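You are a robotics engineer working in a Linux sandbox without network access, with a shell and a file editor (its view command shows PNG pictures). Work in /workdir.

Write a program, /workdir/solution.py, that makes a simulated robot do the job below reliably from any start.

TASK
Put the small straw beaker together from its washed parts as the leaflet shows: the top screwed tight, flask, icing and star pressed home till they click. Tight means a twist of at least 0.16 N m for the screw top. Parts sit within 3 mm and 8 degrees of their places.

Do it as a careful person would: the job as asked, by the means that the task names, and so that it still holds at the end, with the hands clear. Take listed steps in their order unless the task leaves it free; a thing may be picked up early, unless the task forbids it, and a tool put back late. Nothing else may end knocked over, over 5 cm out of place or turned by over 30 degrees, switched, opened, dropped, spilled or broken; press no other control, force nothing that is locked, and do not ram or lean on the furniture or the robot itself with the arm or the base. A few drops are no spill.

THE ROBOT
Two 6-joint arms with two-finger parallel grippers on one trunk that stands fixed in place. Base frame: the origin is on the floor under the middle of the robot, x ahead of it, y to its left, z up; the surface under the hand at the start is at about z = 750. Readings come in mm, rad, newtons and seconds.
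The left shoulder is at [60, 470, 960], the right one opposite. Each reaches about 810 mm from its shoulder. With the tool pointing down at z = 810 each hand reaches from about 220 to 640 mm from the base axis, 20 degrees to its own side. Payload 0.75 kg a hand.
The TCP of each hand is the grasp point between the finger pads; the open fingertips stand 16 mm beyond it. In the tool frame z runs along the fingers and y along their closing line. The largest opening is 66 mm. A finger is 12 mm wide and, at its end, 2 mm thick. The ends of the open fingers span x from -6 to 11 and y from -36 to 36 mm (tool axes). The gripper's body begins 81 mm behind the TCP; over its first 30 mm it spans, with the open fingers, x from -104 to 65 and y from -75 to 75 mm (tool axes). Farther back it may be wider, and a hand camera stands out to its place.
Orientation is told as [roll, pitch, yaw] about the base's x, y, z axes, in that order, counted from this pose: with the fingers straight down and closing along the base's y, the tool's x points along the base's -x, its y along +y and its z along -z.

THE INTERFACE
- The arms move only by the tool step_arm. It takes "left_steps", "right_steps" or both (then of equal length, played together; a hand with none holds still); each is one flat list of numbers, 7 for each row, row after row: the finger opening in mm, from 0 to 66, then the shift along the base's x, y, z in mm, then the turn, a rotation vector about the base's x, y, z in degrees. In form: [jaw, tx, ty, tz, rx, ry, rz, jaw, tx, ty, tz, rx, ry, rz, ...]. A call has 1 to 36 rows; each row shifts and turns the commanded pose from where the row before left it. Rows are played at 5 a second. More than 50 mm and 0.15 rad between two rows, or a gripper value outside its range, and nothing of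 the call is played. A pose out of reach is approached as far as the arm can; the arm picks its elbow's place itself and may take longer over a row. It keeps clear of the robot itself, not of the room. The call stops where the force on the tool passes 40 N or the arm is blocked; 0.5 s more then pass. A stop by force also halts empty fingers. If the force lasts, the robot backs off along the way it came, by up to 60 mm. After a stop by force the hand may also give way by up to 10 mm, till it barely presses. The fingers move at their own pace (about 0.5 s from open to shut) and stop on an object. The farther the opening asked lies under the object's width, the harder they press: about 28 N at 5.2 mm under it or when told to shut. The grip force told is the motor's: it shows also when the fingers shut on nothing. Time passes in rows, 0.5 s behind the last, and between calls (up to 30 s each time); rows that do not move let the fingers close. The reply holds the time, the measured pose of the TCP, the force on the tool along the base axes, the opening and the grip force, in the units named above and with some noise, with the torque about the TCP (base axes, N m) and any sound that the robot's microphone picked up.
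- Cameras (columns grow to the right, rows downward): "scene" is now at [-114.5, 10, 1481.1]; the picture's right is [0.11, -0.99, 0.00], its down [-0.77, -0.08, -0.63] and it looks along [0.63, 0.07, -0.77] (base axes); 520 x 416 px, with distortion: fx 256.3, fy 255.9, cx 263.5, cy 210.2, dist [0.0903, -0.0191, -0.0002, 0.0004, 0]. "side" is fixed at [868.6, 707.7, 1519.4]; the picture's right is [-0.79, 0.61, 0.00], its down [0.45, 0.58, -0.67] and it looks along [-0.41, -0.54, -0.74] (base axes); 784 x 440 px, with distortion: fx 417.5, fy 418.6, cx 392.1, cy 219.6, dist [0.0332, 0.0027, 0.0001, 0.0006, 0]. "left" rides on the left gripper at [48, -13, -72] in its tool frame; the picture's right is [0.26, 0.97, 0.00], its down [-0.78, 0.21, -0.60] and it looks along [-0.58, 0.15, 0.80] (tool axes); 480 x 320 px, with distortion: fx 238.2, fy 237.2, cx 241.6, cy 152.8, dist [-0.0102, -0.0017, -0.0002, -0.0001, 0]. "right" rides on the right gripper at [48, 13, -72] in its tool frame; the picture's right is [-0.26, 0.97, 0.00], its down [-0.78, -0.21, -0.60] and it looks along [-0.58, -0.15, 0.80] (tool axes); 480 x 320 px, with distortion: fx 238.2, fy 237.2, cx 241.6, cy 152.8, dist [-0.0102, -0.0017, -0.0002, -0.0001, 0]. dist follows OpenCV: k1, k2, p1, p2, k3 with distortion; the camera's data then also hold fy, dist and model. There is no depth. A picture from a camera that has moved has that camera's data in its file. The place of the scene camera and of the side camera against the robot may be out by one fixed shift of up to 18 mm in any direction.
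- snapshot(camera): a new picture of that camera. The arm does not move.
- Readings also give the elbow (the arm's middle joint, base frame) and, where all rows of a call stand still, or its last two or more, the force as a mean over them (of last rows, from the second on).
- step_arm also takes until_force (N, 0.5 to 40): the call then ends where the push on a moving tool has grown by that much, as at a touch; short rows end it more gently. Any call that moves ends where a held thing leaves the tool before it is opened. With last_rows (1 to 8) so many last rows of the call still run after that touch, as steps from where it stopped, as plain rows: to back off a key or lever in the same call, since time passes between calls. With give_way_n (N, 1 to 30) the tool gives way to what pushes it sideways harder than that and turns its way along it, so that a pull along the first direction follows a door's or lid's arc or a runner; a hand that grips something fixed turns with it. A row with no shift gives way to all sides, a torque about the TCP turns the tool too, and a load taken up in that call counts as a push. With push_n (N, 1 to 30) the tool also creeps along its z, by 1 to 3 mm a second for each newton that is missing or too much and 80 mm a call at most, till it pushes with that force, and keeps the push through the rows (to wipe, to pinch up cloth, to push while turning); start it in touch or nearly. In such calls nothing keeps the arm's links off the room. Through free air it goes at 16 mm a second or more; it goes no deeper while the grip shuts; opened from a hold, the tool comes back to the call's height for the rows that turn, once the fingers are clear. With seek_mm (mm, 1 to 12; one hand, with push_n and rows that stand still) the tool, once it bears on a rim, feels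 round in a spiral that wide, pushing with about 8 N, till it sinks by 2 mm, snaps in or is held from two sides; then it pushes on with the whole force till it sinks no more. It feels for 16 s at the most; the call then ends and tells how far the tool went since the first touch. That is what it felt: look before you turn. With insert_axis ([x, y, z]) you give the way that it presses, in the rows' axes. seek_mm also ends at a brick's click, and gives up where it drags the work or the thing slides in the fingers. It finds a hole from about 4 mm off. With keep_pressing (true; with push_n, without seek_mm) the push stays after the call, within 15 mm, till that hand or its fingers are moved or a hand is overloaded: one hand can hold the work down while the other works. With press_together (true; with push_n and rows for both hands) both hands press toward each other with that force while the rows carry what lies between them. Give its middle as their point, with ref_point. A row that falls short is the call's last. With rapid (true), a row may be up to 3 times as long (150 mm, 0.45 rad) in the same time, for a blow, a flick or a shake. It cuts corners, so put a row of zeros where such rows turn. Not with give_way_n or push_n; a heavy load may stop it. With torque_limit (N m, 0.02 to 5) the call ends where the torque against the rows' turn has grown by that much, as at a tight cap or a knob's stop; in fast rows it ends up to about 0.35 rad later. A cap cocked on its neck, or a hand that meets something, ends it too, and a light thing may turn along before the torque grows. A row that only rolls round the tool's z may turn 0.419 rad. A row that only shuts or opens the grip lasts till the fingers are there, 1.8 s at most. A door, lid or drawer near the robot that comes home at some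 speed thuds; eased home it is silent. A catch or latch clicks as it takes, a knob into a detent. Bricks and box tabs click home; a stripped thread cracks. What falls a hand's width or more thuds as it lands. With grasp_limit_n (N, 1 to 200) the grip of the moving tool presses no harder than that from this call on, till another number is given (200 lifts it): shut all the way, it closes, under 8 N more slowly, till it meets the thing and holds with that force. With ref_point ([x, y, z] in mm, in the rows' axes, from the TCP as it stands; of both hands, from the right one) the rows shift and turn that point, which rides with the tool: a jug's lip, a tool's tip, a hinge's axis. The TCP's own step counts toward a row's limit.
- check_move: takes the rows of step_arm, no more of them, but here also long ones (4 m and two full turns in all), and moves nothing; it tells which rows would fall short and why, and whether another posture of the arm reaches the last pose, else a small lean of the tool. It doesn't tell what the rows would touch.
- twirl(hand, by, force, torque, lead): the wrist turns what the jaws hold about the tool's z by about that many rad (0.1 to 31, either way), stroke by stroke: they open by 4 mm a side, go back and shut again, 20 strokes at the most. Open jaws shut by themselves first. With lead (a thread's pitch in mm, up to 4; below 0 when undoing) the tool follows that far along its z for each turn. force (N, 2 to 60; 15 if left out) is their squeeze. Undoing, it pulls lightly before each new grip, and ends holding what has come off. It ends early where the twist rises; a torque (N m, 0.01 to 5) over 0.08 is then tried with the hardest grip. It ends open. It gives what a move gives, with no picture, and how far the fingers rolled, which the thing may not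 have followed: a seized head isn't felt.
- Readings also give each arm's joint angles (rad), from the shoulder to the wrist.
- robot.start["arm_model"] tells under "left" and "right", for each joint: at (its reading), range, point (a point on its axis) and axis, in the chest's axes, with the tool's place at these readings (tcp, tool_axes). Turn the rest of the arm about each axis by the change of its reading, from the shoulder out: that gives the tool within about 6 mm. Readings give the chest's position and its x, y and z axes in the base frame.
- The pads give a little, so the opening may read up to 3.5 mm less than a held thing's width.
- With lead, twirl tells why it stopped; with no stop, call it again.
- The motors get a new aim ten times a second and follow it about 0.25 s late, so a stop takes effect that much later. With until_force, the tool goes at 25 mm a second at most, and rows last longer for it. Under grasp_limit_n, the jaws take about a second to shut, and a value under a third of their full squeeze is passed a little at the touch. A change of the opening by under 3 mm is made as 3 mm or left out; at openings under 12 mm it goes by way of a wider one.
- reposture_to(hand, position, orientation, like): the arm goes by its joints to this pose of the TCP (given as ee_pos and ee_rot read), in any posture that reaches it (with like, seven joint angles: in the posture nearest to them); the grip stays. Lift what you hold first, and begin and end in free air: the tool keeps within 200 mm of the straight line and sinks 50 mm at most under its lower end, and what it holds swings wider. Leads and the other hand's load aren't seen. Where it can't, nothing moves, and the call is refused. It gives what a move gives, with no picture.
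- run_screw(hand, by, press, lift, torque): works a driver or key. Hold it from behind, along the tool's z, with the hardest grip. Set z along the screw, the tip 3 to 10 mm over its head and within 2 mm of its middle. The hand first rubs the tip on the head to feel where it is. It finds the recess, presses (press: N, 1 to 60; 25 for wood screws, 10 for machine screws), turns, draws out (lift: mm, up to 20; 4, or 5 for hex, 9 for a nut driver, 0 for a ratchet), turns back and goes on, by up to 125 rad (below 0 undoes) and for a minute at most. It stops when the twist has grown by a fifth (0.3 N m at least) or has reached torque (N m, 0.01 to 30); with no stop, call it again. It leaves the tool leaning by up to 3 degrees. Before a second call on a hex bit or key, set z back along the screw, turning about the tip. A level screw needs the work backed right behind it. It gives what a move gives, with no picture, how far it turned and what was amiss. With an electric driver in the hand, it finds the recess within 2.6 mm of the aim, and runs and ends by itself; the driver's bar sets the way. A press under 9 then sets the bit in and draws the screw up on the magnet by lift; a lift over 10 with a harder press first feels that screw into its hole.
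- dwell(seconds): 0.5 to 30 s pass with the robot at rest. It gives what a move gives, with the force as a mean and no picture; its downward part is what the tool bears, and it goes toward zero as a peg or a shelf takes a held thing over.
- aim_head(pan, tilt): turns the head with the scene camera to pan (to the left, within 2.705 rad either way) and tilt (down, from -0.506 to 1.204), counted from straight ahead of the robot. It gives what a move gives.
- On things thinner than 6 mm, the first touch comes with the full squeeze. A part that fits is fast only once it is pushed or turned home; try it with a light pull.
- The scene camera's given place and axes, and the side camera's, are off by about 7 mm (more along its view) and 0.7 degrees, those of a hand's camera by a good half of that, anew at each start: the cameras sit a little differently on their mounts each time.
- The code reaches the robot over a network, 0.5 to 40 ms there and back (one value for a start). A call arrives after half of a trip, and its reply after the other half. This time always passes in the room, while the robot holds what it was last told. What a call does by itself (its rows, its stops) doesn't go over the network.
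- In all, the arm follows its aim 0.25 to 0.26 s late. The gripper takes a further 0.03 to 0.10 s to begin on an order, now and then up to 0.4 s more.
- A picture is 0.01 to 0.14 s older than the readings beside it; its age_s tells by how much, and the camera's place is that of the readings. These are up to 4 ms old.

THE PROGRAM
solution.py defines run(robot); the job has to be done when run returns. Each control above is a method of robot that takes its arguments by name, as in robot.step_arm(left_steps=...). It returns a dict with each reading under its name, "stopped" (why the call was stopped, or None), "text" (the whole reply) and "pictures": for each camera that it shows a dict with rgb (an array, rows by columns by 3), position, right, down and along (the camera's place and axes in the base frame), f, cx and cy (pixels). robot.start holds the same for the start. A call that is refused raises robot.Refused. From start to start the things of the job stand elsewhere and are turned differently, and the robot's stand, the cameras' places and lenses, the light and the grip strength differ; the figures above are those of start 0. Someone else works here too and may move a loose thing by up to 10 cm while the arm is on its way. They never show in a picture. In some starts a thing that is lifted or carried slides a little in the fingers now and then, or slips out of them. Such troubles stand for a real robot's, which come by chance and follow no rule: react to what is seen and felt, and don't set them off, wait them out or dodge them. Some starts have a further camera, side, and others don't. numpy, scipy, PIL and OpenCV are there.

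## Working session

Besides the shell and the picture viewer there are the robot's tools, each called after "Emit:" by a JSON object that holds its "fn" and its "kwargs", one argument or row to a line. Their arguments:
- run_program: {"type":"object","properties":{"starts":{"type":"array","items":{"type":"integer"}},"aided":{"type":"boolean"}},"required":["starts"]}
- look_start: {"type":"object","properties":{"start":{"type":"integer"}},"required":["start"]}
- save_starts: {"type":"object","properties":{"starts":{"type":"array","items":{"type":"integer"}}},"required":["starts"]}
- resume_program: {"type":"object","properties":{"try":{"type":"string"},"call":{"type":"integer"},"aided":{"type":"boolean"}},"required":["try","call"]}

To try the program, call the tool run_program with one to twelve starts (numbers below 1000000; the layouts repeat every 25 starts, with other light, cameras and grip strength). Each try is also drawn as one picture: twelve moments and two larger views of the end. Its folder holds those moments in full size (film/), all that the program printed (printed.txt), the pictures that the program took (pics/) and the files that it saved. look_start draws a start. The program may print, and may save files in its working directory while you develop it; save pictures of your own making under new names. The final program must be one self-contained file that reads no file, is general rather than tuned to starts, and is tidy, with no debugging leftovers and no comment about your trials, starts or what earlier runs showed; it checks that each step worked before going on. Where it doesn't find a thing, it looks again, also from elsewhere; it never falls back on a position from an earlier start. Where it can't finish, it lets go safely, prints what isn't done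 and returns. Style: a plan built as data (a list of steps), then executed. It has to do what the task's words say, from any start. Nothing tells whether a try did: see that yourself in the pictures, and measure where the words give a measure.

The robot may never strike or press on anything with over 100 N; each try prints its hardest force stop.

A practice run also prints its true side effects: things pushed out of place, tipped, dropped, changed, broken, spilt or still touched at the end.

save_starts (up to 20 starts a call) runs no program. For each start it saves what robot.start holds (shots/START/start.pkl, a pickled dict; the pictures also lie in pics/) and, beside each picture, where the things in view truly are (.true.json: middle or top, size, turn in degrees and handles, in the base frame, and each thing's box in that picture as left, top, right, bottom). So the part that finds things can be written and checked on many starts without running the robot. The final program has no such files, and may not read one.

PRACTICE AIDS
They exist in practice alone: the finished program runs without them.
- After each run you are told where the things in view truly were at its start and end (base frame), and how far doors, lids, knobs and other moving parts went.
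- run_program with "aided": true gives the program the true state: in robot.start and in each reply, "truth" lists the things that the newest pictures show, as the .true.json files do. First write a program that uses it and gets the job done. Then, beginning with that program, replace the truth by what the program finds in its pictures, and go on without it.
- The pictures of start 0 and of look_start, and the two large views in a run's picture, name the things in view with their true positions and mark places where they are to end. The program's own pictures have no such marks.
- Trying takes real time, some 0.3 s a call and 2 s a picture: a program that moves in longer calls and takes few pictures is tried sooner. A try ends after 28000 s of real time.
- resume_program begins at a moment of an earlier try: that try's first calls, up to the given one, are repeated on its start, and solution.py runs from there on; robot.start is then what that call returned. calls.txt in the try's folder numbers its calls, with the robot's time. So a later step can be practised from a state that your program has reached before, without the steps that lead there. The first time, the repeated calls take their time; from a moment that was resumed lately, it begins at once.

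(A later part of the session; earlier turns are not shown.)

```bash
cd /workdir; cat src/c_vision.py
```

```text
# ---------------------------------------------------------------- fitting models to pictures

RESTING = (15, 15, 0.4, 0.3 * DEG, 0.3 * DEG, 15 * DEG)
LOOSE = (8, 8, 0.8, 1.5 * DEG, 1.5 * DEG, 10 * DEG)
HELD = (2, 2, 2, 4 * DEG, 4 * DEG, 4 * DEG)


class Unknown:
    """Numbers to be estimated, with the spread that is expected of them around zero."""

    def __init__(self, spread):
        self.spread = np.array(spread, float)
        self.x = np.zeros(len(spread))


@dataclass
class Posture:
    """An arm as its motors tell it."""
    pose: np.ndarray
    joints: np.ndarray
    width: float


class Calibration(Unknown):
    """How an arm and its camera differ from their readings: base pose, joint zeros, camera mount."""

    def __init__(self, hand):
        super().__init__([6, 6, 3, DEG, DEG, 1.5 * DEG, DEG, DEG, 2 * DEG, 2 * DEG, 2 * DEG,
                          3, 3, 3, 0.6 * DEG, 0.6 * DEG, 0.6 * DEG])
        self.hand = hand
        self.told_mount = None

    def base(self):
        rotation, shoulder = turn(self.x[3:6]), SHOULDER[self.hand]
        return frame(shoulder + self.x[:3] - rotation @ shoulder, rotation)

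    def zeros(self):
        return np.append(0, self.x[6:11])

    def correction(self, joints):
        true = self.base() @ forward(self.hand, joints + self.zeros())[0]
        return true @ inverse(forward(self.hand, joints)[0])

    def tool(self, posture):
        return self.correction(posture.joints) @ posture.pose

    def mount(self):
        return self.told_mount @ frame(self.x[11:14], turn(self.x[14:17]))


class Body(Unknown):
    """A thing in the room, in a hand or on a base; x shifts it, turns it about its middle and squashes it in the grip."""

    def __init__(self, part, home, spread=RESTING, hand=None, squash=0.0, base=None):
        super().__init__([*spread, 0.1 if hand and part.soft else 1e-4])
        self.x[6] = squash
        self.part, self.home, self.hand, self.base = part, home, hand, base
        self.pivot = apply(home, part.mesh.centre)

    @property
    def pose(self):
        rotation = turn(self.x[3:6])
        pose = frame(self.pivot + self.x[:3] - rotation @ self.pivot, rotation) @ self.home
        return self.base.pose @ pose if self.base else pose

    @property
    def centre(self):
        return apply(self.pose, self.part.mesh.centre)

    def anew(self, spread):
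        return Body(self.part, self.pose, spread, self.hand, self.x[6])

    def pose_in(self, view):
        return view.tool(self.hand) @ np.diag([1, 1 - self.x[6], 1, 1]) @ self.pose if self.hand else self.pose


class HandPiece:
    """A finger (side 1 or -1), placed by the opening read with each picture, or the gripper's body (side 0)."""

    def __init__(self, hand, side):
        self.part, self.hand, self.side = HAND_PIECES[side], hand, side
        self.base = None

    def pose_in(self, view):
        return view.tool(self.hand) @ frame(self.side * view.postures[self.hand].width / 2 * Y)


class View(Unknown):
    """A hand camera's picture; x is the small error of the pose that it was taken from."""

    def __init__(self, hand, picture, postures, calibrations):
        super().__init__([0.3, 0.3, 0.3, 0.06 * DEG, 0.06 * DEG, 0.06 * DEG])
        self.hand, self.postures, self.calibrations = hand, postures, calibrations
        axes = np.column_stack([picture["right"], picture["down"], picture["along"]])
        self.told = frame(picture["position"], Rotation.from_matrix(axes).as_matrix())
        self.focal = np.array([picture["f"], picture.get("fy", picture["f"])])
        self.middle = np.array([picture["cx"], picture["cy"]])
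        self.radial = picture.get("dist", (0, 0))[:2]
        self.height, self.width = picture["rgb"].shape[:2]
        self.fingers = [HandPiece(hand, side) for side in (-1, 1)]
        self.hands = self.fingers + [HandPiece(OTHER[hand], side) for side in (-1, 0, 1)]
        self.rgb = balanced(picture["rgb"])

    def tool(self, hand):
        calibration, posture = self.calibrations[hand], self.postures[hand]
        if hand != self.hand:
            return calibration.tool(posture)
        told = self.told @ frame(self.x[:3], turn(self.x[3:])) @ inverse(calibration.told_mount)
        return calibration.correction(posture.joints) @ told

    def camera(self):
        return self.tool(self.hand) @ self.calibrations[self.hand].mount()

    def sees(self, body):
        """The body's pose in the camera's frame."""
        return inverse(self.camera()) @ body.pose_in(self)

    def project(self, points):
        flat = points[..., :2] / np.maximum(points[..., 2:], 1.0)
        square = np.minimum((flat ** 2).sum(-1, keepdims=True), 2.0)
        return flat * (1 + square * (self.radial[0] + square * self.radial[1])) * self.focal + self.middle

    def inside(self, pixels, margin=0):
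        return np.all((pixels >= margin) & (pixels <= [self.width - 1 - margin, self.height - 1 - margin]), -1)

    def shows(self, body):
        """Whether some of the body is within the picture, and near enough to be of use."""
        points = apply(self.sees(body), body.part.sparse)
        return (self.inside(self.project(points), 4) & (points[:, 2] > 20) & (points[:, 2] < 700)).any()

    def triangles(self, body):
        """The body's faces that are turned to the camera, in the camera's frame."""
        pose, mesh = self.sees(body), body.part.mesh
        corners = apply(pose, mesh.vertices)[mesh.faces[mesh.facing(inverse(pose)[:3, 3])]]
        return corners[corners[:, :, 2].min(1) > 3]

    def mask(self, *bodies):
        mask = np.zeros((self.height, self.width), np.uint8)
        for body in bodies:
            for corners in np.clip(self.project(self.triangles(body)) * 8, -1e5, 1e5).round().astype(np.int32):
                cv2.fillConvexPoly(mask, corners, 1, shift=3)
        return mask


def balanced(rgb):
    """The picture with its commonest colour, the table's, made neutral."""
    rgb = rgb.astype(np.float32)
    pixels = rgb[::4, ::4].reshape(-1, 3)
    light = pixels.mean(1)
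    pixels = pixels[(light >= np.percentile(light, 45)) & (light < 245)]
    if len(pixels) == 0:
        return rgb
    level = np.median(pixels.mean(1))
    cast = np.median(pixels / (pixels.mean(1, keepdims=True) + 1e-3), axis=0)
    return (rgb / np.maximum(cast, 0.3) * (120 / max(level, 20))).astype(np.float32)


def likeness(rgb, part):
    """From 0 to 1: how much these colours are the part's."""
    ratio = chroma(rgb) / part.colour
    strength = np.clip((np.abs(ratio) - 0.25) / 0.35, 0, 1)
    return strength * np.exp(-(np.angle(ratio) / 0.35) ** 4)


def covered(points, triangles, slack):
    """Which points, in the camera's frame, lie behind one of the triangles."""
    if len(points) == 0:
        return np.zeros(0, bool)
    rays = points / points[:, 2:]
    flat = triangles[:, :, :2] / triangles[:, :, 2:]
    near = np.all((flat.max(1) >= rays[:, :2].min(0)) & (flat.min(1) <= rays[:, :2].max(0)), 1)
    triangles = triangles[near & (np.abs(np.linalg.det(triangles)) > 1e-3)]
    shares = np.linalg.inv(triangles).astype(np.float32)
    a, b, c = (rays.astype(np.float32) @ shares[:, :, k].T for k in range(3))
    return ((a >= 0) & (b >= 0) & (c >= 0) & ((a + b + c) * (points[:, 2:] - slack) > 1)).any(1)


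def outline(view, body, others):
    """Visible points of the body's edges, their normals in the picture, and which bound its shape."""
    pose, mesh = view.sees(body), body.part.mesh
    front = mesh.facing(inverse(pose)[:3, 3])[mesh.sides]
    ends = apply(pose, mesh.vertices)[mesh.edges]
    rim = front[:, 0] != front[:, 1]
    chosen = np.flatnonzero((rim | (mesh.sharp & front.all(1))) & (ends[:, :, 2].min(1) > 3))
    lengths = np.linalg.norm(np.diff(view.project(ends[chosen]), axis=1)[:, 0], axis=1)
    total = np.cumsum(np.minimum(lengths, 600))
    marks = np.arange(1.5, total[-1] if len(total) else 0, 3.0)
    slot = np.searchsorted(total, marks)
    share = ((total[slot] - marks) / np.minimum(lengths[slot], 600))[:, None]
    edge = chosen[slot]
    points = ends[edge, 0] * share + ends[edge, 1] * (1 - share)
    planes = np.cross(ends[edge, 0], ends[edge, 1])
    planes *= -np.sign((planes * apply(pose, mesh.middles[mesh.sides[edge, 0]])).sum(1))[:, None]
    normals = planes[:, :2] / (np.linalg.norm(planes[:, :2], axis=1, keepdims=True) + 1e-9)
    keep = view.inside(view.project(points), 4) & body.part.trusted(apply(inverse(pose), points))
    points, normals, edge, share = points[keep], normals[keep], edge[keep], share[keep]
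    step = np.c_[normals / view.focal, np.zeros(len(points))] * points[:, 2:]
    own = view.triangles(body)
    keep = ~covered(points + 0.05 * step, own, 0.6)
    others = [view.triangles(other) for other in others if other.part is not body.part]
    for side in (-2.5, 2.5) if others else ():
        keep &= ~covered(points + side * step, np.vstack(others), -1.5)
    outer = rim[edge] & ~covered(points + 1.5 * step, own, -1e4)
    return apply(inverse(pose), points[keep]), normals[keep], outer[keep]


@dataclass
class Match:
    """Points of a body's edges and the lines in a picture that they were found on."""
    view: View
    body: Body
    points: np.ndarray
    normals: np.ndarray
    found: np.ndarray
    weights: np.ndarray
    outer: np.ndarray

    def misses(self):
        pixels = self.view.project(apply(self.view.sees(self.body), self.points))
        return ((pixels - self.found) * self.normals).sum(1)

    def agreed(self):
        """Which of the points that bound the body's shape were found where they belong."""
        return ((np.abs(self.misses()) < 1.0) & (self.weights > 0.25))[self.outer]


def match(view, body, others, reach):
    """Looks for each edge point along its normal, up to reach pixels off."""
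    part = body.part
    points, normals, outer = outline(view, body, [*others, *view.hands])
    if reach > 3 and not part.clear:
        points, normals, outer = points[outer], normals[outer], outer[outer]
    pixels = view.project(apply(view.sees(body), points))
    if len(points) == 0:
        return Match(view, body, points, normals, pixels, np.zeros(0), outer)
    offsets = np.arange(-reach - 3, reach + 3.1, 0.5)
    lines = pixels[:, None] + offsets[:, None] * normals[:, None]
    along = (normals[:, ::-1] * [-1, 1])[:, None]
    colours = sum(cv2.remap(view.rgb, (lines + k * along).astype(np.float32), None, cv2.INTER_CUBIC,
                            borderMode=cv2.BORDER_REPLICATE) for k in (-1, 0, 1)) / 3
    within, beyond = colours[:, 3:-9], colours[:, 9:-3]
    slope = colours[:, 7:-5] - colours[:, 5:-7]
    change = beyond - within
    change -= 0.6 * change.mean(-1, keepdims=True)
    contrast = np.linalg.norm(change, axis=-1)
    steepness = np.maximum((slope * change).sum(-1) / (contrast + 1e-6), 0)
    if part.colour is None:
        fitting = np.where(part.stands_out(np.maximum(within, 0)) > part.stands_out(np.maximum(beyond, 0)), 1.0, 0.1)
    else:
        fitting = likeness(colours[:, 2:-10], part) * (1 - 0.6 * likeness(colours[:, 10:-2], part))
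    fitting = np.where(outer[:, None], fitting, 0.4)
    offsets = offsets[6:-6]
    peak = np.zeros(steepness.shape, bool)
    peak[:, 1:-1] = (steepness[:, 1:-1] >= steepness[:, :-2]) & (steepness[:, 1:-1] > steepness[:, 2:])
    quality = peak * fitting * steepness / (steepness + 6)
    best = np.clip(np.argmax(quality * np.exp(-0.5 * (offsets / reach) ** 2), 1), 1, len(offsets) - 2)
    rows = np.arange(len(points))
    before, top, after = (steepness[rows, best + k] for k in (-1, 0, 1))
    offset = offsets[best] + 0.25 * np.clip((after - before) / (2 * top - before - after + 1e-6), -1, 1)
    weights = np.where(top > 2.5, quality[rows, best], 0)
    return Match(view, body, points, normals, pixels + offset[:, None] * normals, weights, outer)


def adjust(matches, unknowns, tolerance=0.7, rounds=3):
    """Robust least squares of the unknowns on the matched edges; gives their covariance."""
    sizes = np.cumsum([0] + [len(unknown.x) for unknown in unknowns])
    columns = {id(unknown): np.arange(a, b) for unknown, a, b in zip(unknowns, sizes, sizes[1:])}
    prior = np.concatenate([unknown.spread for unknown in unknowns]) ** -2.0
    matches = [m for m in matches if len(m.points)]
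    links = [sensitivity(m, [u for u in unknowns if bears_on(u, m)]) for m in matches]
    for _ in range(rounds):
        normal = np.diag(prior)
        gradient = prior * np.concatenate([unknown.x for unknown in unknowns])
        for m, (used, link) in zip(matches, links):
            if not used:
                continue
            seen = apply(m.view.sees(m.body), m.points)
            pull = m.normals * m.view.focal / seen[:, 2:]
            pull = np.c_[pull, -(pull * seen[:, :2]).sum(1) / seen[:, 2]]
            jacobian = (pull[:, :, None] * np.c_[seen, np.ones(len(seen))][:, None]).reshape(-1, 12) @ link
            misses = ((m.view.project(seen) - m.found) * m.normals).sum(1)
            weights = m.weights / (1 + (misses / tolerance) ** 2) ** 2 / max(tolerance, 0.8) ** 2
            index = np.concatenate([columns[id(unknown)] for unknown in used])
            normal[np.ix_(index, index)] += jacobian.T @ (jacobian * weights[:, None])
            gradient[index] += jacobian.T @ (misses * weights)
        step = np.linalg.solve(normal, -gradient)
        for unknown in unknowns:
            unknown.x += step[columns[id(unknown)]]
    return np.linalg.inv(normal)


def bears_on(unknown, m):
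    if isinstance(unknown, Calibration):
        return unknown.hand in (m.view.hand, m.body.hand)
    return unknown is m.view or unknown is m.body or unknown is m.body.base


def sensitivity(m, unknowns, step=1e-5):
    """How the body moves in the camera's frame with each of the unknown numbers."""
    back, changes = inverse(m.view.sees(m.body)), []
    for unknown in unknowns:
        for k in range(len(unknown.x)):
            unknown.x[k] += step
            changes.append((m.view.sees(m.body) @ back - np.eye(4))[:3].ravel() / step)
            unknown.x[k] -= step
    return unknowns, np.array(changes).T


def refine(views, bodies, others, reaches=(12, 6, 3, 2), moving_views=True):
    """Fits the bodies to the pictures, from coarse to fine; gives the last matches."""
    for reach in reaches:
        matches = [match(view, body, others, reach) for view in views for body in bodies]
        adjust(matches, [*bodies, *views] if moving_views else bodies, max(reach / 3, 0.5))
    return matches


def support(matches, *bodies, doubt=4):
    """The share of the bodies' visible outline that the pictures bear out."""
    agreed = np.concatenate([[], *(m.agreed() for m in matches if m.body in bodies)])
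    return agreed.sum() / (len(agreed) + doubt)


def calibrate_mount(view):
    """Places the camera on its hand by the fingers' edges, trying from several sides."""
    calibration, tried = view.calibrations[view.hand], []
    for start in itertools.product((-4, 0, 4), repeat=3):
        calibration.x[11:] = [*start, 0, 0, 0]
        for reach in (12, 8, 4):
            matches = [match(view, finger, [], reach) for finger in view.fingers]
            adjust(matches, [calibration], reach / 3, 2)
        tried.append((np.concatenate([m.agreed() for m in matches]).mean(), list(calibration.x)))
        if tried[-1][0] > 0.95:
            break
    calibration.x[:] = max(tried)[1]
```

```bash
cd /workdir; cat src/d_find.py
```

```text
# ---------------------------------------------------------------- finding things

WHOLE_TABLE = ((200, -560), (860, 800))
UNSETTLED = (15, 15, 5, 12 * DEG, 12 * DEG, 15 * DEG)
RACKED = (3, 3, 0.5, DEG, DEG, 3 * DEG)
LANDMARKS = ("band", "top", "icing", "sieve", "seal")


def background(level, hidden):
    """The level round each pixel: a wide median that hidden pixels do not sway."""
    small = cv2.resize(level, None, fx=0.25, fy=0.25, interpolation=cv2.INTER_AREA)
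    low, span = small.min(), np.ptp(small) + 1e-3
    steps = np.where(hidden[::4, ::4], np.indices(small.shape).sum(0) % 2, (small - low) / span) * 255
    return cv2.resize(cv2.medianBlur(steps.astype(np.uint8), 41) * (span / 255) + low, level.shape[::-1])


class Evidence:
    """How much each pixel of a view looks like a part, where nothing known is in the picture."""

    def __init__(self, view, part, known=()):
        self.view, self.camera = view, view.camera()
        hidden = cv2.dilate(view.mask(*view.hands, *known), np.ones((5, 5))) > 0
        if part.colour is None:
            level = cv2.GaussianBlur(part.stands_out(view.rgb), None, 1)
            looks = np.clip((level - background(level, hidden)) / 0.35, 0, 1)
        else:
            looks = likeness(view.rgb, part)
        self.map = np.dstack([looks * ~hidden, ~hidden]).astype(np.float32)

    def at(self, points):
        """The likeness and the visibility of points, both weighted by how large they are seen."""
        seen = apply(inverse(self.camera), points).astype(np.float32)
        pixels = self.view.project(seen).astype(np.float32)
        size = (seen[..., 2:] > 30) * (300 / np.maximum(seen[..., 2:], 250)) ** 2
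        return cv2.remap(self.map, pixels, None, cv2.INTER_LINEAR) * size


def middle_of(part):
    return part.sparse.mean(0)


def resting(part, tilt, yaw, floor):
    """The part's pose as it rests on a floor, with its middle over the origin."""
    rotation = turn(yaw * Z) @ turn(tilt * DEG * X)
    return frame([*-(rotation @ middle_of(part))[:2], floor - (part.mesh.vertices @ rotation[2]).min()], rotation)


def likely_spots(evidence, part, area, floor, count):
    """The points of the area over which the pictures show the most of the part's looks."""
    height = apply(resting(part, part.rests[0], 0, floor), [0, 0, part.rim[1]] if part.rim else middle_of(part))[2]
    grid = np.stack(np.meshgrid(*(np.arange(low, high, 4.0) for low, high in zip(*area)), height), -1)[:, :, 0]
    total = sum(each.at(grid) for each in evidence)
    if part.rim:
        off = np.hypot(*np.mgrid[-14:15, -14:15]) * 4 - part.rim[0]
        narrow, wide = (np.exp(-(off / width) ** 2) for width in (4, 12))
        share = cv2.filter2D(total[..., 0] / (total[..., 1] + 0.15), -1, narrow / narrow.sum() - 0.9 * wide / wide.sum())
    else:
        total = cv2.GaussianBlur(total, None, part.mesh.radius / 9)
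        share = total[..., 0] / (total[..., 1] + 0.15)
    peaks = (share >= cv2.dilate(share, np.ones((15, 15)))) & (share > 0.02)
    return grid[peaks][np.argsort(-share[peaks])[:count]] * [1, 1, 0]


def likely_poses(evidence, part, spot, floor, tilts):
    """For each way to lie, the poses near the spot that cover most of the part's looks, as (share, pose)."""
    points = part.sparse[np.random.default_rng(0).permutation(len(part.sparse))[:70]]
    steps = [0] if part.rim else np.linspace(-0.6, 0.6, 11) * part.mesh.radius
    shifts = spot + np.array([(x, y, 0) for x in steps for y in steps])
    evidence = [each for each in evidence if each.at(shifts[None] + floor * Z)[..., 1].any()]
    found = []
    for tilt in tilts if evidence else ():
        period = 2 * np.pi if tilt % 180 else part.symmetry
        poses = [resting(part, tilt, yaw, floor) for yaw in np.arange(0, period + 0.01, 10 * DEG)]
        clouds = np.vstack([apply(pose, points) + shifts[:, None] for pose in poses])
        total = sum(each.at(clouds) for each in evidence).mean(1).reshape(len(poses), -1, 2)
        share = total[..., 0] / (total[..., 1] + 0.1)
        merit = share * np.sqrt(total[..., 1])
        best = merit.max(1).argmax()
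        for k in {best, (best + 18) % 36 if period > np.pi else best}:
            found.append((share[k, merit[k].argmax()], shifted(poses[k], shifts[merit[k].argmax()])))
    return found


def floors_under(part, spot, board):
    """The heights that a part may rest at there, and how flat it may lie on them."""
    beyond = (np.abs(apply(inverse(board.pose), spot)[:2]) - BOARD_HALF).max() if board else np.inf
    if beyond > part.mesh.radius + 15:
        return [TABLE], [RESTING]
    return [TABLE] * bool(beyond > -25) + [TABLE + BOARD_THICKNESS] * bool(beyond < 25), [RESTING, UNSETTLED]


def fitted(views, body, others):
    """Fits the body from a rough guess; gives the share of its outline that is borne out."""
    seeing = [view for view in views if view.shows(body)]
    return support(refine(seeing, [body], others, (14, 8, 4, 2), moving_views=False), body, doubt=20) if seeing else 0


def locate(views, part, things, area=WHOLE_TABLE):
    """Finds a part that lies loose, among the things known so far; None where nothing fits."""
    others = [body for body in things.values() if body.part is not part]
    masked = [body for body in others if part.colour is None or not (body.part.clear or body.part.name == "board")]
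    evidence = [Evidence(view, part, masked) for view in views]
    tried = [(0.0, 0.0, None)]

    def attempt(share, pose, spread):
        body = Body(part, pose, spread)
        tried.append((fitted(views, body, others) - 0.06 * (spread is UNSETTLED), share, body))
        tried.sort(key=lambda entry: -entry[0])
        note(f"    guess {part.name} share {share:.2f} support {[e[0] for e in tried if e[2] is body][0]:.2f} at {body.centre.round()} axis {body.pose[:3, 2].round(2)}")  #dbg

    for spot in likely_spots(evidence, part, area, TABLE, 5):
        floors, spreads = floors_under(part, spot, things.get("board"))
        guesses = sorted((guess for floor in floors for guess in likely_poses(evidence, part, spot, floor, part.rests)),
                         key=lambda guess: -guess[0])
        for share, pose in guesses[:5]:
            if share > max(0.1, 0.7 * guesses[0][0]):
                for spread in spreads:
                    attempt(share, pose, spread)
        if tried[0][0] > 0.6:
            return tried[0][2]
    random = np.random.default_rng(0)
    for _ in range(24):
        agreed, share, body = tried[0]
        if 0.2 < agreed < 0.6 and UNSETTLED in floors_under(part, body.centre, things.get("board"))[1]:
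            jolted = body.anew(UNSETTLED)
            jolted.x[:6] = random.normal(size=6) * [3, 3, 3, 0.25, 0.25, 0.25]
            attempt(share, jolted.pose, UNSETTLED)
    agreed, share, body = tried[0]
    return body if agreed > (0.33 if part.colour and share > 0.3 else 0.48) else None


def sweep(terms, low, high):
    """The pose on the table, with x, y and yaw within bounds, that best suits the terms: (evidence, points, weights)."""
    random = np.random.default_rng(0)
    tries = random.uniform(low, high, (20000, 3))
    for spread in (20, 10, 4, 0):
        merit = 0
        for evidence, points, weights in terms:
            flat = (points[:, :2] @ [1, 1j]) * np.exp(1j * tries[:, 2:]) + tries[:, :2] @ [[1], [1j]]
            placed = np.dstack([flat.real, flat.imag, 0 * flat.real + points[:, 2] + TABLE])
            total = sum(each.at(placed) for each in evidence)
            merit = merit + ((total[..., 0] - 0.2 * total[..., 1]) / (total[..., 1] + 0.2)) @ weights
        best = tries[np.argsort(-merit)[:40]]
        tries = np.repeat(best, 50, 0) + spread * random.normal(size=(2000, 3)) * [1, 1, 0.006]
    return frame([*best[0, :2], TABLE], turn(best[0, 2] * Z))


def locate_board(views):
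    """The board, as a bright oblong with the colours of the racked parts in their places."""
    part = PARTS["board"]
    edge = np.array([(x, y) for x in (-1, -0.4, 0.4, 1) for y in (-1, 0, 1) if abs(x) == 1 or y])
    points = np.vstack([np.c_[edge * (BOARD_HALF + out), np.full(len(edge), height)] for out, height in ((-14, 8), (16, 0))])
    terms = [([Evidence(view, part) for view in views], points, np.repeat([1, -1], len(edge)))]
    for name in ON_BOARD:
        cloud = apply(ON_BOARD[name], PARTS[name].sparse)
        cloud = np.random.default_rng(0).permutation(cloud[cloud[:, 2] > 55 * (name == "straw")])[:8]
        terms.append(([Evidence(view, PARTS[name]) for view in views], cloud, np.ones(len(cloud))))
    body = Body(part, sweep(terms, (*WHOLE_TABLE[0], -np.pi), (*WHOLE_TABLE[1], np.pi)))
    agreed = fitted(views, body, [])
    note(f"    board {body.centre} {agreed:.2f}")  #dbg
    return body if agreed > 0.35 else None


def locate_racked(views, name, things):
    """A part in its own place on the board; None if it is not there."""
    body = Body(PARTS[name], things["board"].pose @ ON_BOARD[name], RACKED)
    return body if fitted(views, body, [other for other in things.values() if other.part is not body.part]) > 0.3 else None


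def locate_leaflet(views, things):
    """The leaflet, as the pose that has the most brightness on its sheet and the least next to it."""
    part = PARTS["leaflet"]
    across, up = np.array([(x, s) for x in (-235, -190, -60, 60, 190, 235) for s in (-25, 20, 150, 280)]).T
    points = np.c_[across, np.where(up > 0, 0.485, 1) * up, np.maximum(0.875 * up, 0)]
    terms = [([Evidence(view, part, things.values()) for view in views], points, np.where((np.abs(across) < 210) & (up > 0), 1, -1))]
    body = Body(part, sweep(terms, (400, -400, -2.4), (850, 700, -0.7)))
    agreed = fitted(views, body, list(things.values()))
    note(f"    leaflet {body.centre} {agreed:.2f}")  #dbg
    return body if agreed > 0.3 else None


def rough_calibration(views):
    """Finds the round, coloured parts in each view alone and brings the arms to agree on where they stand."""
    matches, bodies = [], []
    for part in (PARTS[name] for name in LANDMARKS):
        floor = TABLE + ON_BOARD.get(part.name, np.eye(4))[2, 3]
        sightings = []
        for view in views:
            evidence = [Evidence(view, part)]
            for spot in likely_spots(evidence, part, WHOLE_TABLE, floor, 2):
                for _, pose in likely_poses(evidence, part, spot, floor, [0]):
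                    body = Body(part, pose, (20, 20, 8, 3 * DEG, 3 * DEG, 1e-3))
                    found = refine([view], [body], [], (10, 5, 2), moving_views=False)
                    if support(found, body, doubt=12) > 0.45:
                        sightings.append((pose[:3, 3] * [1, 1, 0], found[0]))
        if sightings:
            groups = [{id(m.view): (spot, m) for spot, m in sightings[::-1] if np.linalg.norm(spot - middle) < 55}.values()
                      for middle, _ in sightings]
            spots, group = zip(*max(groups, key=lambda group: sum(m.agreed().sum() for _, m in group)))
            bodies.append(Body(part, shifted(resting(part, 0, 0, floor), np.mean(spots, 0)), (30, 30, *RESTING[2:5], 1e-3)))
            matches += [replace(m, body=bodies[-1]) for m in group]
            note(f"  landmark {part.name} {len(group)} of {len(sightings)} {[views.index(m.view) for m in group]}")  #dbg
    matches += [match(view, finger, [], 3) for view in views for finger in view.fingers]
    for tolerance in (30, 10, 4, 1.5):
        adjust(matches, [*views[0].calibrations.values(), *bodies], tolerance)
    calibrate(views, bodies, (10, 5, 3))


def calibrate(views, bodies, reaches, others=()):
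    """Fits the arms' calibrations and the bodies to all views together."""
    for reach in reaches:
        matches = [match(view, body, [*bodies, *others], reach) for view in views for body in bodies if view.shows(body)]
        matches += [match(view, finger, [], 3) for view in views for finger in view.fingers]
        adjust(matches, [*views[0].calibrations.values(), *bodies, *views], max(reach / 3, 0.5))
    return matches


def find_things(views):
    """Everything that the views show on the table; calibrates the arms on the way."""
    rough_calibration(views)
    things = {}

    def add(name, body):
        if body:
            things[name] = body

    add("board", locate_board(views))
    add("leaflet", locate_leaflet(views, things))
    for name in ON_BOARD if "board" in things else ():
        add(name, locate_racked(views, name, things))
    for names in (("band", "top", "icing", "sieve"), ("collar", "star", "flask", "boot", *ON_BOARD)):
        for name in names:
            add(name, things.get(name) or locate(views, PARTS[name], things))
        bodies = [body for name, body in things.items() if name != "leaflet"]
        matches = calibrate(views, bodies, (6, 3, 2), [body for body in things.values() if body not in bodies])
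    note("survey " + " ".join(f"{name} {support(matches, body):.2f}" for name, body in things.items()))  #dbg
    return things
```

```bash
cd /workdir; cat src/e_motion.py
```

```text
# ---------------------------------------------------------------- moving the arms

JOINT_STIFFNESS = np.array([60, 350, 300, 15, 55, 15]) * 1000.0
JOINT_PLAY = np.array([7, 20, 12, 4, 2, 8]) / 1000.0
LINK_RADIUS = 45.0
PLATFORM_EDGE, PLATFORM_TOP = 186.0, 837.0
PARKED = {hand: joints_for(hand, frame((270, 440 * SIDE[hand], 1020), tool_rotation(-0.3 * SIDE[hand], 0.2))) for hand in HANDS}


class Setback(Exception):
    """Something did not go as planned; the step is taken again from a fresh look."""


class Slip(Setback):
    """What the fingers held has left them."""

    def __init__(self, message, arm):
        super().__init__(message)
        self.arm = arm


def strain(joints):
    """How awkward a posture is: next to a limit, stretched out, or with the wrist nearly straight."""
    if joints is None:
        return np.inf
    slack = np.minimum(joints - JOINT_LOW, JOINT_HIGH - joints)
    slack[1], slack[2], slack[4] = min(slack[1], joints[1] + 0.9), min(slack[2], joints[2] - 0.4), min(slack[4], joints[4] - 0.1)
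    if slack.min() < 0.1:
        return np.inf
    return 0.03 * (slack ** -2.0).sum() + 0.15 * joints[3] ** 2 + 0.03 * joints[5] ** 2


def sag(joints):
    """How far the arm's weight bends its joints."""
    return np.array([0, 0.015, 0.01, 0, 0, 0])


def way_in(tool):
    """The direction in which a hand comes to its grasp: along its own axis, but steeper if that leans little."""
    return unit(tool[:3, 2] * [1, 1, 1.6])


def backed_off(tool, distance):
    return shifted(tool, -distance * way_in(tool))


def finger_distance(points, opening):
    """About how far points in the tool's frame are from the fingers."""
    x, y, z = points.T
    back, side = FINGER_TIP - z, np.abs(y) - opening / 2
    beyond = np.array([np.maximum(-back, back - 98),
                       np.maximum(-side, np.maximum(0.92 * (side - 1.8 - 0.44 * back), side - 28)),
                       np.maximum(np.maximum(0.94 * (-2.5 - 0.36 * back - x), 0.97 * (x - 9 - 0.24 * back)), np.abs(x) - 29)])
    return np.linalg.norm(np.maximum(beyond, 0), axis=0) + np.minimum(beyond.max(0), 0)


def box_distance(points):
    beyond = np.abs(points[:, None] - HAND_BOXES.mean(1)) - np.diff(HAND_BOXES, axis=1)[:, 0] / 2
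    return (np.linalg.norm(np.maximum(beyond, 0), axis=2) + np.minimum(beyond.max(2), 0)).min(1)


def link_distance(points, start, end):
    along = np.clip((points - start) @ (end - start) / ((end - start) @ (end - start)), 0, 1)
    return np.linalg.norm(points - start - along[:, None] * (end - start), axis=1) - LINK_RADIUS


def hand_corners(opening):
    tips = [(x, y * (opening / 2 + 1.8), FINGER_TIP) for x in (-2.5, 9) for y in (-1, 1)]
    knuckles = [(x, y * (opening / 2 + 28), -44) for x in (-29, 29) for y in (-1, 1)]
    return np.vstack([tips, knuckles, HAND_PIECES[0].mesh.vertices])


def headroom(points):
    """How high the lowest of the points is over the table or the robot's platform."""
    over_platform = np.maximum(points[:, 2] - PLATFORM_TOP, points[:, 0] - PLATFORM_EDGE)
    return min(points[:, 2].min() - TABLE, over_platform.min())


class Room:
    """Points of everything that an arm has to keep clear of."""
    CELL, FAR = 24.0, 40.0

    def __init__(self, clouds):
        self.points = np.vstack([*clouds, (0, 0, -1000)])
        cells, self.cell_of = np.unique(np.round(self.points / self.CELL), axis=0, return_inverse=True)
        self.cells, self.tree = cells * self.CELL, cKDTree(self.points)

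    def gap(self, arm, joints, opening, load=None):
        """The least distance of the hand, the forearm and a load in the tool's frame from the points."""
        tool, elbow, wrist = arm.links(joints)

        def distance(points):
            local = apply(inverse(tool), points)
            bulky = np.minimum(box_distance(local), link_distance(points, elbow, wrist))
            return np.minimum(finger_distance(local, opening), bulky - np.clip(0.65 * bulky, 0, 6))

        rough = distance(self.cells)
        near = self.points[(rough < min(rough.min() + self.CELL, self.FAR) + self.CELL)[self.cell_of.ravel()]]
        gap = min(distance(near).min(initial=self.FAR), headroom(apply(tool, hand_corners(opening))))
        if load is not None:
            carried = apply(tool, load)
            gap = min(gap, headroom(carried), self.tree.query(carried, distance_upper_bound=self.FAR)[0].min())
        return gap

    def hides(self, eye, point, spare):
        """Whether something stands between the eye and the last stretch before the point."""
        ray = point + np.arange(spare, np.linalg.norm(eye - point), 6)[:, None] * unit(eye - point)
        return self.tree.query(ray, distance_upper_bound=10)[0].min(initial=10) < 10 or headroom(ray) < 25


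class Arm:
    """One arm: its calibration, what it was last told, and what it holds."""

    def __init__(self, rig, hand):
        self.rig, self.hand = rig, hand
        self.calibration = Calibration(hand)
        self.aim, self.slack, self.jaw = self.joints, np.zeros(6), OPEN
        self.way, self.drag = np.zeros(3), 0.0
        self.held = self.hold = None
        self.steadying = False

    @property
    def posture(self):
        reading, hand = self.rig.reading, self.hand
        rotation = Rotation.from_euler("xyz", reading[f"{hand}_ee_rot"]).as_matrix() @ TOOL_DOWN
        return Posture(frame(reading[f"{hand}_ee_pos"], rotation), np.delete(reading[f"{hand}_joint angles"], 2),
                       reading[f"{hand}_width"])

    @property
    def joints(self):
        posture = self.posture
        exact = joints_for(self.hand, posture.pose)
        return exact if exact is not None and np.abs(exact - posture.joints).max() < 0.03 else posture.joints

    @property
    def pose(self):
        return self.calibration.tool(self.posture)

    @property
    def force(self):
        return np.array(self.rig.reading[f"{self.hand}_ft_force"])

    @property
    def held_pose(self):
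        return self.pose @ self.held.pose

    @property
    def load(self):
        return None if self.held is None else apply(self.held.pose, self.held.part.sparse)

    def links(self, joints):
        tool, elbow, wrist = forward(self.hand, joints + self.calibration.zeros())
        base = self.calibration.base()
        return base @ tool, apply(base, elbow), apply(base, wrist)

    def solve(self, pose):
        joints = joints_for(self.hand, inverse(self.calibration.base()) @ pose)
        return None if joints is None else joints - self.calibration.zeros()

    def cloud(self, joints=None):
        """Points of the hand, its load and the forearm, as the other arm has to respect them."""
        tool, elbow, wrist = self.links(self.joints if joints is None else joints)
        pieces = [HAND_PIECES[side].sparse + side * self.posture.width / 2 * Y for side in (-1, 0, 1)]
        pieces += [] if self.held is None else [self.load]
        girth = LINK_RADIUS * np.vstack([np.eye(3), -np.eye(3)])
        return np.vstack([apply(tool, np.vstack(pieces)), *(np.linspace(elbow, wrist, 12) + out for out in girth)])

    def follow(self, postures, pace=40.0, rest=0, **options):
        """Moves by the joints through the postures, at most pace mm a row."""
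        poses = [forward(self.hand, self.aim)[0]]
        for start, end in zip([self.aim, *postures], postures):
            probes = [forward(self.hand, joints)[0] for joints in np.linspace(start, end, 9)]
            need = max(max(np.linalg.norm(b[:3, 3] - a[:3, 3]) / pace,
                           np.linalg.norm(rotvec_of(b[:3, :3] @ a[:3, :3].T)) / 0.14) for a, b in zip(probes, probes[1:]))
            count = int(max(8 * need, np.abs(end - start).max() / 0.16)) + 1
            poses += [forward(self.hand, joints)[0] for joints in np.linspace(start, end, count + 1)[1:]]
            self.aim, self.slack = end, np.clip(self.slack + end - start, -JOINT_PLAY / 2, JOINT_PLAY / 2)
        poses += poses[-1:] * rest
        rows = [[self.jaw, *(b - a)[:3, 3], *rotvec_of(b[:3, :3] @ a[:3, :3].T) / DEG] for a, b in zip(poses, poses[1:])]
        for first in range(0, len(rows), 36):
            steps = {f"{self.hand}_steps": np.ravel(rows[first:first + 36]).tolist()}
            reply = self.rig.call("step_arm", **steps, **options)
            if reply["stopped"]:
                self.aim = self.joints
                message = f"the {self.hand} arm was stopped: {reply['stopped']}"
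                raise Slip(message, self) if "left the tool" in message else Setback(message)

    def settle(self):
        """Tells the arm outright the pose that it stands in, so that later rows count from a known one."""
        joints = self.joints
        pose = forward(self.hand, joints - sag(joints))[0]
        self.rig.call("reposture_to", hand=self.hand, position=pose[:3, 3].tolist(), like=np.insert(joints, 2, 0).tolist(),
                      orientation=Rotation.from_matrix(pose[:3, :3] @ TOOL_DOWN).as_euler("xyz").tolist())
        self.aim = joints - sag(joints)

    def set_jaw(self, opening, squeeze=200):
        self.jaw = float(opening)
        self.follow([], rest=3, grasp_limit_n=squeeze)

    def nudge(self, point, shift, twist=np.zeros(3), push=np.zeros(3)):
        """Shifts the aim, turns it about a point of the tool and adds a push there, taking up the joints' play."""
        aim = self.links(self.aim)[0]
        rotation = turn(twist) @ aim[:3, :3]
        joints = self.solve(frame(apply(aim, point) + shift - rotation @ point, rotation))
        if joints is None or np.abs(joints - self.aim).max() > 0.6:
            raise Setback(f"the {self.hand} arm is at the end of its reach")
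        levers = [apply(self.links(self.aim + 1e-4 * joint)[0], point) - apply(aim, point) for joint in np.eye(6)]
        change = joints - self.aim + 1e4 * np.dot(levers, push) / JOINT_STIFFNESS
        play = (np.sign(change) * JOINT_PLAY / 2 - self.slack) * np.minimum(np.abs(change) / 0.002, 1)
        self.follow([self.aim + change + play], pace=20)

    def miss(self, goal, point, way):
        """How far the point still has to go along the way, how far it is off that line, and the turn to make."""
        pose = self.pose
        miss = apply(goal, point) - apply(pose, point)
        twist = rotvec_of(goal[:3, :3] @ pose[:3, :3].T)
        return miss @ way, miss - (miss @ way) * way, twist * (np.linalg.norm(twist) > 0.7 * DEG)

    def glide(self, goal, way, point=np.zeros(3), within=1.5, pace=20.0, feel=7.0):
        """Steers a point of the tool along a line to the goal; gives the distance left if it met something.

        That is where the push has grown by feel over the drag of the joints, as last felt going this way.
        """
        if way @ self.way < 0.95:
            self.way, self.drag = way, -self.force @ way + 8
        stalled = False
        for _ in range(60):
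            ahead, aside, twist = self.miss(goal, point, way)
            off = np.linalg.norm(aside)
            note(f"   glide ahead {ahead:.1f} off {np.round(aside, 1)} twist {np.linalg.norm(twist) / DEG:.1f} push {-self.force @ way:.1f}")  #dbg
            if ahead < 0.7 and off < within:
                break
            step = np.clip(0.7 * (ahead - 1), 1.0, pace)
            if stalled:
                self.nudge(point, step * way)
            else:
                step *= ahead >= 0.7 and off < within + 0.25 * ahead
                self.nudge(point, 0.7 * aside + step * way, 0.5 * twist)
            left, push = self.miss(goal, point, way)[0], -self.force @ way
            stalled = step > 0 and left > 0.7 and ahead - left < 0.3 * step
            freely = ahead - left > max(0.7 * step, 0.8)
            if push > self.drag + feel * (1 + freely):
                self.nudge(point, -0.5 * step * way)
                note(f"   met at {left:.1f} push {push:.1f} free {self.drag:.1f}")  #dbg
                return max(left, 0.1)
            if freely:
                self.drag = min(push, self.drag + 1)
        return 0.0

    def press(self, goal, point, force):
        """Pushes a point of the tool straight down, ever harder, till a click, a slip past the goal or that force."""
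        start, added = self.force[2], 0
        while added < 2 * force and self.force[2] < min(start + force, 33) and not self.rig.clicks:
            ahead, aside, twist = self.miss(goal, point, -Z)
            if ahead < -5:
                break
            self.nudge(point, 0.5 * aside, 0.4 * twist, -3 * Z)
            added += 3
            note(f"   press {added} left {self.miss(goal, point, -Z)[0]:.1f} off {np.round(aside, 1)} force {self.force}")  #dbg
        self.nudge(point, np.zeros(3), push=np.clip(self.force[2] - start, 0, added) * Z)

    def back_away(self):
        """Draws the fingers out the way that they would come in."""
        tool = self.pose
        self.glide(backed_off(tool, 22), -way_in(tool), np.array([FINGER_MIDDLE, 0, FINGER_TIP]), within=4, pace=8, feel=20)
        joints = self.solve(backed_off(tool, 60))
        self.follow([self.raised(self.aim, 30) if strain(joints) == np.inf else joints - sag(joints)], pace=15, rest=1)

    def raised(self, joints, height):
        """A posture with the tool higher, and nearer to the shoulder if need be."""
        pose = self.links(joints)[0]
        inward = unit((SHOULDER[self.hand] - pose[:3, 3]) * [1, 1, 0])
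        for pull in (0, 0.3, 0.7):
            higher = self.solve(shifted(pose, height * (Z + pull * inward)))
            if strain(higher) < np.inf and np.abs(higher - joints).max() < 1.2:
                return higher
        return joints - height / 500 * np.eye(6)[1]

    def route(self, goal, room):
        """Postures that lead to the goal clear of the room, and well above the table between the ends."""
        ends, load, opening = [self.joints, goal], self.load, self.posture.width
        extent = hand_corners(opening) if load is None else np.vstack([hand_corners(opening), load])
        tools = [self.links(joints)[0] for joints in ends]
        gaps = np.array([room.gap(self, joints, opening, load) for joints in ends])
        heights = np.array([headroom(apply(tool, extent)) for tool in tools])

        def clear(start, end):
            count = int(np.abs(end - start) @ [30, 30, 25, 10, 12, 6]) + 2
            for share in np.random.default_rng(0).permutation(np.linspace(0, 1, count)):
                joints = start + share * (end - start)
                tool = self.links(joints)[0]
                away = np.array([(tool - near)[:3, 3] for near in tools])
                floor = min(100, *(heights - 6 + 0.5 * np.linalg.norm(away[:, :2], axis=1)))
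                margin = min(22, *(gaps - 3 + 0.12 * np.linalg.norm(away, axis=1)))
                if headroom(apply(tool, extent)) < floor or room.gap(self, joints, opening, load) < margin:
                    return False
            return True

        if clear(*ends):
            return [goal]
        random, trees = np.random.default_rng(0), [[[end]] for end in ends]
        for attempt in range(500):
            mine, theirs, scale = trees[attempt % 2], trees[1 - attempt % 2], min(attempt / 40, 1)
            path = mine[int(len(mine) * random.random() ** 2)]
            stop = self.raised(path[-1], random.uniform(40 - 40 * scale, 110))
            stop = stop + scale * (random.uniform(0, 0.5) * (PARKED[self.hand] - stop) * (random.random(6) < 0.6)
                                   + random.normal(size=6) * [0.08, 0.06, 0.1, 0.1, 0.1, 0.2])
            if strain(stop) < np.inf and clear(path[-1], stop):
                mine.append([*path, stop])
                for rest in sorted(theirs, key=lambda rest: np.abs(rest[-1] - stop).sum())[:2]:
                    if clear(stop, rest[-1]):
                        return shortened([*path, stop, *rest[::-1]][::1 - attempt % 2 * 2], clear)
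        return None


def shortened(path, clear):
    """The stops after the path's start, without those that can be passed by."""
    if len(path) == 1:
        return []
    farthest = next(k for k in range(len(path) - 1, 0, -1) if k == 1 or clear(path[0], path[k]))
    return [path[farthest], *shortened(path[farthest:], clear)]


class Rig:
    """The robot, its latest readings and what it has heard."""

    def __init__(self, robot):
        self.robot, self.reading, self.clicks = robot, robot.start, 0
        self.arms = {hand: Arm(self, hand) for hand in HANDS}
        for hand, arm in self.arms.items():
            view = self.view(hand, robot.start)
            arm.calibration.told_mount = inverse(arm.posture.pose) @ view.told
            calibrate_mount(view)

    def call(self, control, **arguments):
        try:
            self.reading = getattr(self.robot, control)(**arguments)
        except self.robot.Refused as refusal:
            for arm in self.arms.values():
                arm.aim = arm.joints
            raise Setback(f"{control} was refused: {refusal}") from refusal
        self.listen(self.reading)
        log_reply(self.reading, self, arguments)  #dbg
        return self.reading

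    def listen(self, reply):
        self.clicks += any(line.startswith("heard") and ("click" in line or "snap" in line) for line in reply["text"].splitlines())

    def view(self, hand, reply=None):
        reply = reply or self.robot.snapshot(camera=hand)
        self.listen(reply)
        log_view(self, hand, reply)  #dbg
        return View(hand, reply["pictures"][hand], {name: arm.posture for name, arm in self.arms.items()},
                    {name: arm.calibration for name, arm in self.arms.items()})
```

```bash
cd /workdir; cat src/f_grasp.py
```

```text
# ---------------------------------------------------------------- choosing grasps and viewpoints


@dataclass
class Hold:
    """A way to hold a part: its pose in the tool's frame."""
    grip: Grip
    pose: np.ndarray
    lean: float = 0.0
    spin: float = 0.0


@dataclass
class Move:
    """A grasp, and the pose that the part is to be set down in; stopovers are given if that is not yet its place."""
    cost: float
    part: Part
    arm: Arm
    hold: Hold
    opening: float
    place: np.ndarray
    stopovers: list = None


def holds_of(grips):
    for grip in grips:
        for lean, spin in itertools.product(grip.leans, grip.spins):
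            rotation = turn(grip.cant * DEG * Y) @ tool_rotation(spin * DEG, lean * DEG)
            contact = [grip.aside, 0, grip.height] + grip.closing * rotation[:, 1]
            tool = frame(contact - rotation @ grip.pad, rotation)
            yield Hold(grip, inverse(tool), lean, spin)


def best_opening(arm, joints, width, room, extras=(8, 14, 24)):
    """The opening round a part of that width that leaves the most room, and that room."""
    openings = sorted({min(OPEN, width + extra) for extra in extras}, reverse=True)
    gaps = [room.gap(arm, joints, opening) for opening in openings]
    best = int(np.argmax(np.round(gaps)))
    return openings[best], gaps[best]


def best_place(arm, part, hold, places, rise, room, margin=0.8):
    """The cost and the pose of the place that suits the hold best, coming down from rise above it."""
    options, across = [], heading(hold.pose[1, :2])
    for cost, place in places:
        lying = not part.symmetry and abs(place[2, 2]) < 0.99
        for spin in (-across, np.pi - across) if lying else (0,):
            tool = place @ frame(rotation=turn(spin * Z)) @ inverse(hold.pose)
            low, high = arm.solve(tool), arm.solve(shifted(tool, (rise + 15) * Z))
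            if max(strain(low), strain(high)) < np.inf and np.abs(high - low).max() < 1.0:
                options.append((cost + max(strain(low), strain(high)), tool @ hold.pose, low, high))
    load = apply(hold.pose, part.sparse)
    for cost, place, low, high in sorted(options, key=lambda option: option[0]):
        opening = hold.grip.width + (0 if hold.grip.closing else 4)
        if (min(room.gap(arm, joints, opening) for joints in (low, (low + high) / 2)) > margin
                and room.gap(arm, high, opening, load) > 6):
            return cost, place
    return np.inf, None


def placer(part, places, rise, others):
    """best_place for a given arm and hold, worked out once; holds that differ by a round part's spin count as one."""
    room, known = Room(others), {}

    def placing(arm, hold):
        key = (arm.hand, id(hold.grip), hold.lean, hold.spin * bool(part.symmetry))
        if key not in known:
            known[key] = best_place(arm, part, hold, places, rise, room)
        return known[key]

    return placing


def best_grasp(arms, body, grips, others, placing=lambda arm, hold: (0, None), upright=1):
    """The best way to take hold of the body, counting in what placing it will cost; None if there is none.

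    upright is how much it matters that the fingers lie along the part's axis.
    """
    options = []
    for hold in holds_of(grips):
        tool = body.pose @ inverse(hold.pose)
        if tool[2, 2] < 0.05 and abs(tool[2, 1]) < 0.55:
            for arm in arms:
                joints = arm.solve(tool)
                leaning = upright * ((hold.lean / 40) ** 2 + (hold.lean < 0) * 0.5) + (1 - upright) * 3 * (1 + tool[2, 2])
                options.append((hold.grip.cost + leaning + strain(joints) + 12 * tool[2, 1] ** 2, arm, hold, tool, joints))
    own = apply(body.pose, body.part.cloud)
    room, whole = Room(others), Room([*others, own])
    best = Move(np.inf, body.part, None, None, 0, None)
    for cost, arm, hold, tool, joints in sorted(options, key=lambda option: option[0]):
        if cost >= best.cost:
            break
        if strain(arm.solve(backed_off(tool, 60))) == np.inf or whole.gap(arm, joints, hold.grip.width + 6) < 0.3:
            continue
        further, place = placing(arm, hold)
        if cost + further >= best.cost:
            continue
        opening, gap = best_opening(arm, joints, hold.grip.width, whole)
        above = [arm.solve(backed_off(tool, distance)) for distance in (12, 30, 60)]
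        gap = min(gap, room.gap(arm, joints, hold.grip.width) + 1, *(whole.gap(arm, each, opening) for each in above))
        if gap >= 0.5 and cost + further + 4 / gap < best.cost:
            best = Move(cost + further + 4 / gap, body.part, arm, hold, opening, place)
    return best if best.arm else None


def vantages(arm, point, room, elevation, distances):
    """For each heading the best posture from which the arm's camera sees the point: (cost, heading, joints)."""
    camera, found = arm.calibration.mount()[:3, 3], []
    for yaw in np.arange(-180, 180, 15) * DEG:
        options = []
        for ray, slope, distance in itertools.product((18, 28, 38), (-8, 0, 10, 20), distances):
            rotation = tool_rotation(yaw, (90 - elevation - slope - ray) * DEG)
            eye = point - distance * rotation @ [-np.sin(ray * DEG), 0, np.cos(ray * DEG)]
            joints = arm.solve(frame(eye - rotation @ (camera * [1, 0, 1]), rotation))
            options.append((strain(joints) + distance / 50 + (slope / 14) ** 2 + (ray == 18), joints, eye))
        for cost, joints, eye in sorted(options, key=lambda option: option[0]):
            if cost < np.inf and room.gap(arm, joints, OPEN) > 24 and not room.hides(eye, point, 48):
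                found.append((cost, yaw, joints))
                break
    return found


def two_vantages(arm, point, room, elevation, distances):
    """Two postures that see the point from different sides, the nearer one first; none if it is hidden."""
    pairs = [(a[0] + b[0] + 3 / (np.sin(a[1] - b[1]) ** 2 + 0.01), a[2], b[2])
             for a, b in itertools.combinations_with_replacement(vantages(arm, point, room, elevation, distances), 2)]
    return sorted(min(pairs, key=lambda pair: pair[0], default=[])[1:], key=lambda joints: np.abs(joints - arm.joints).sum())
```

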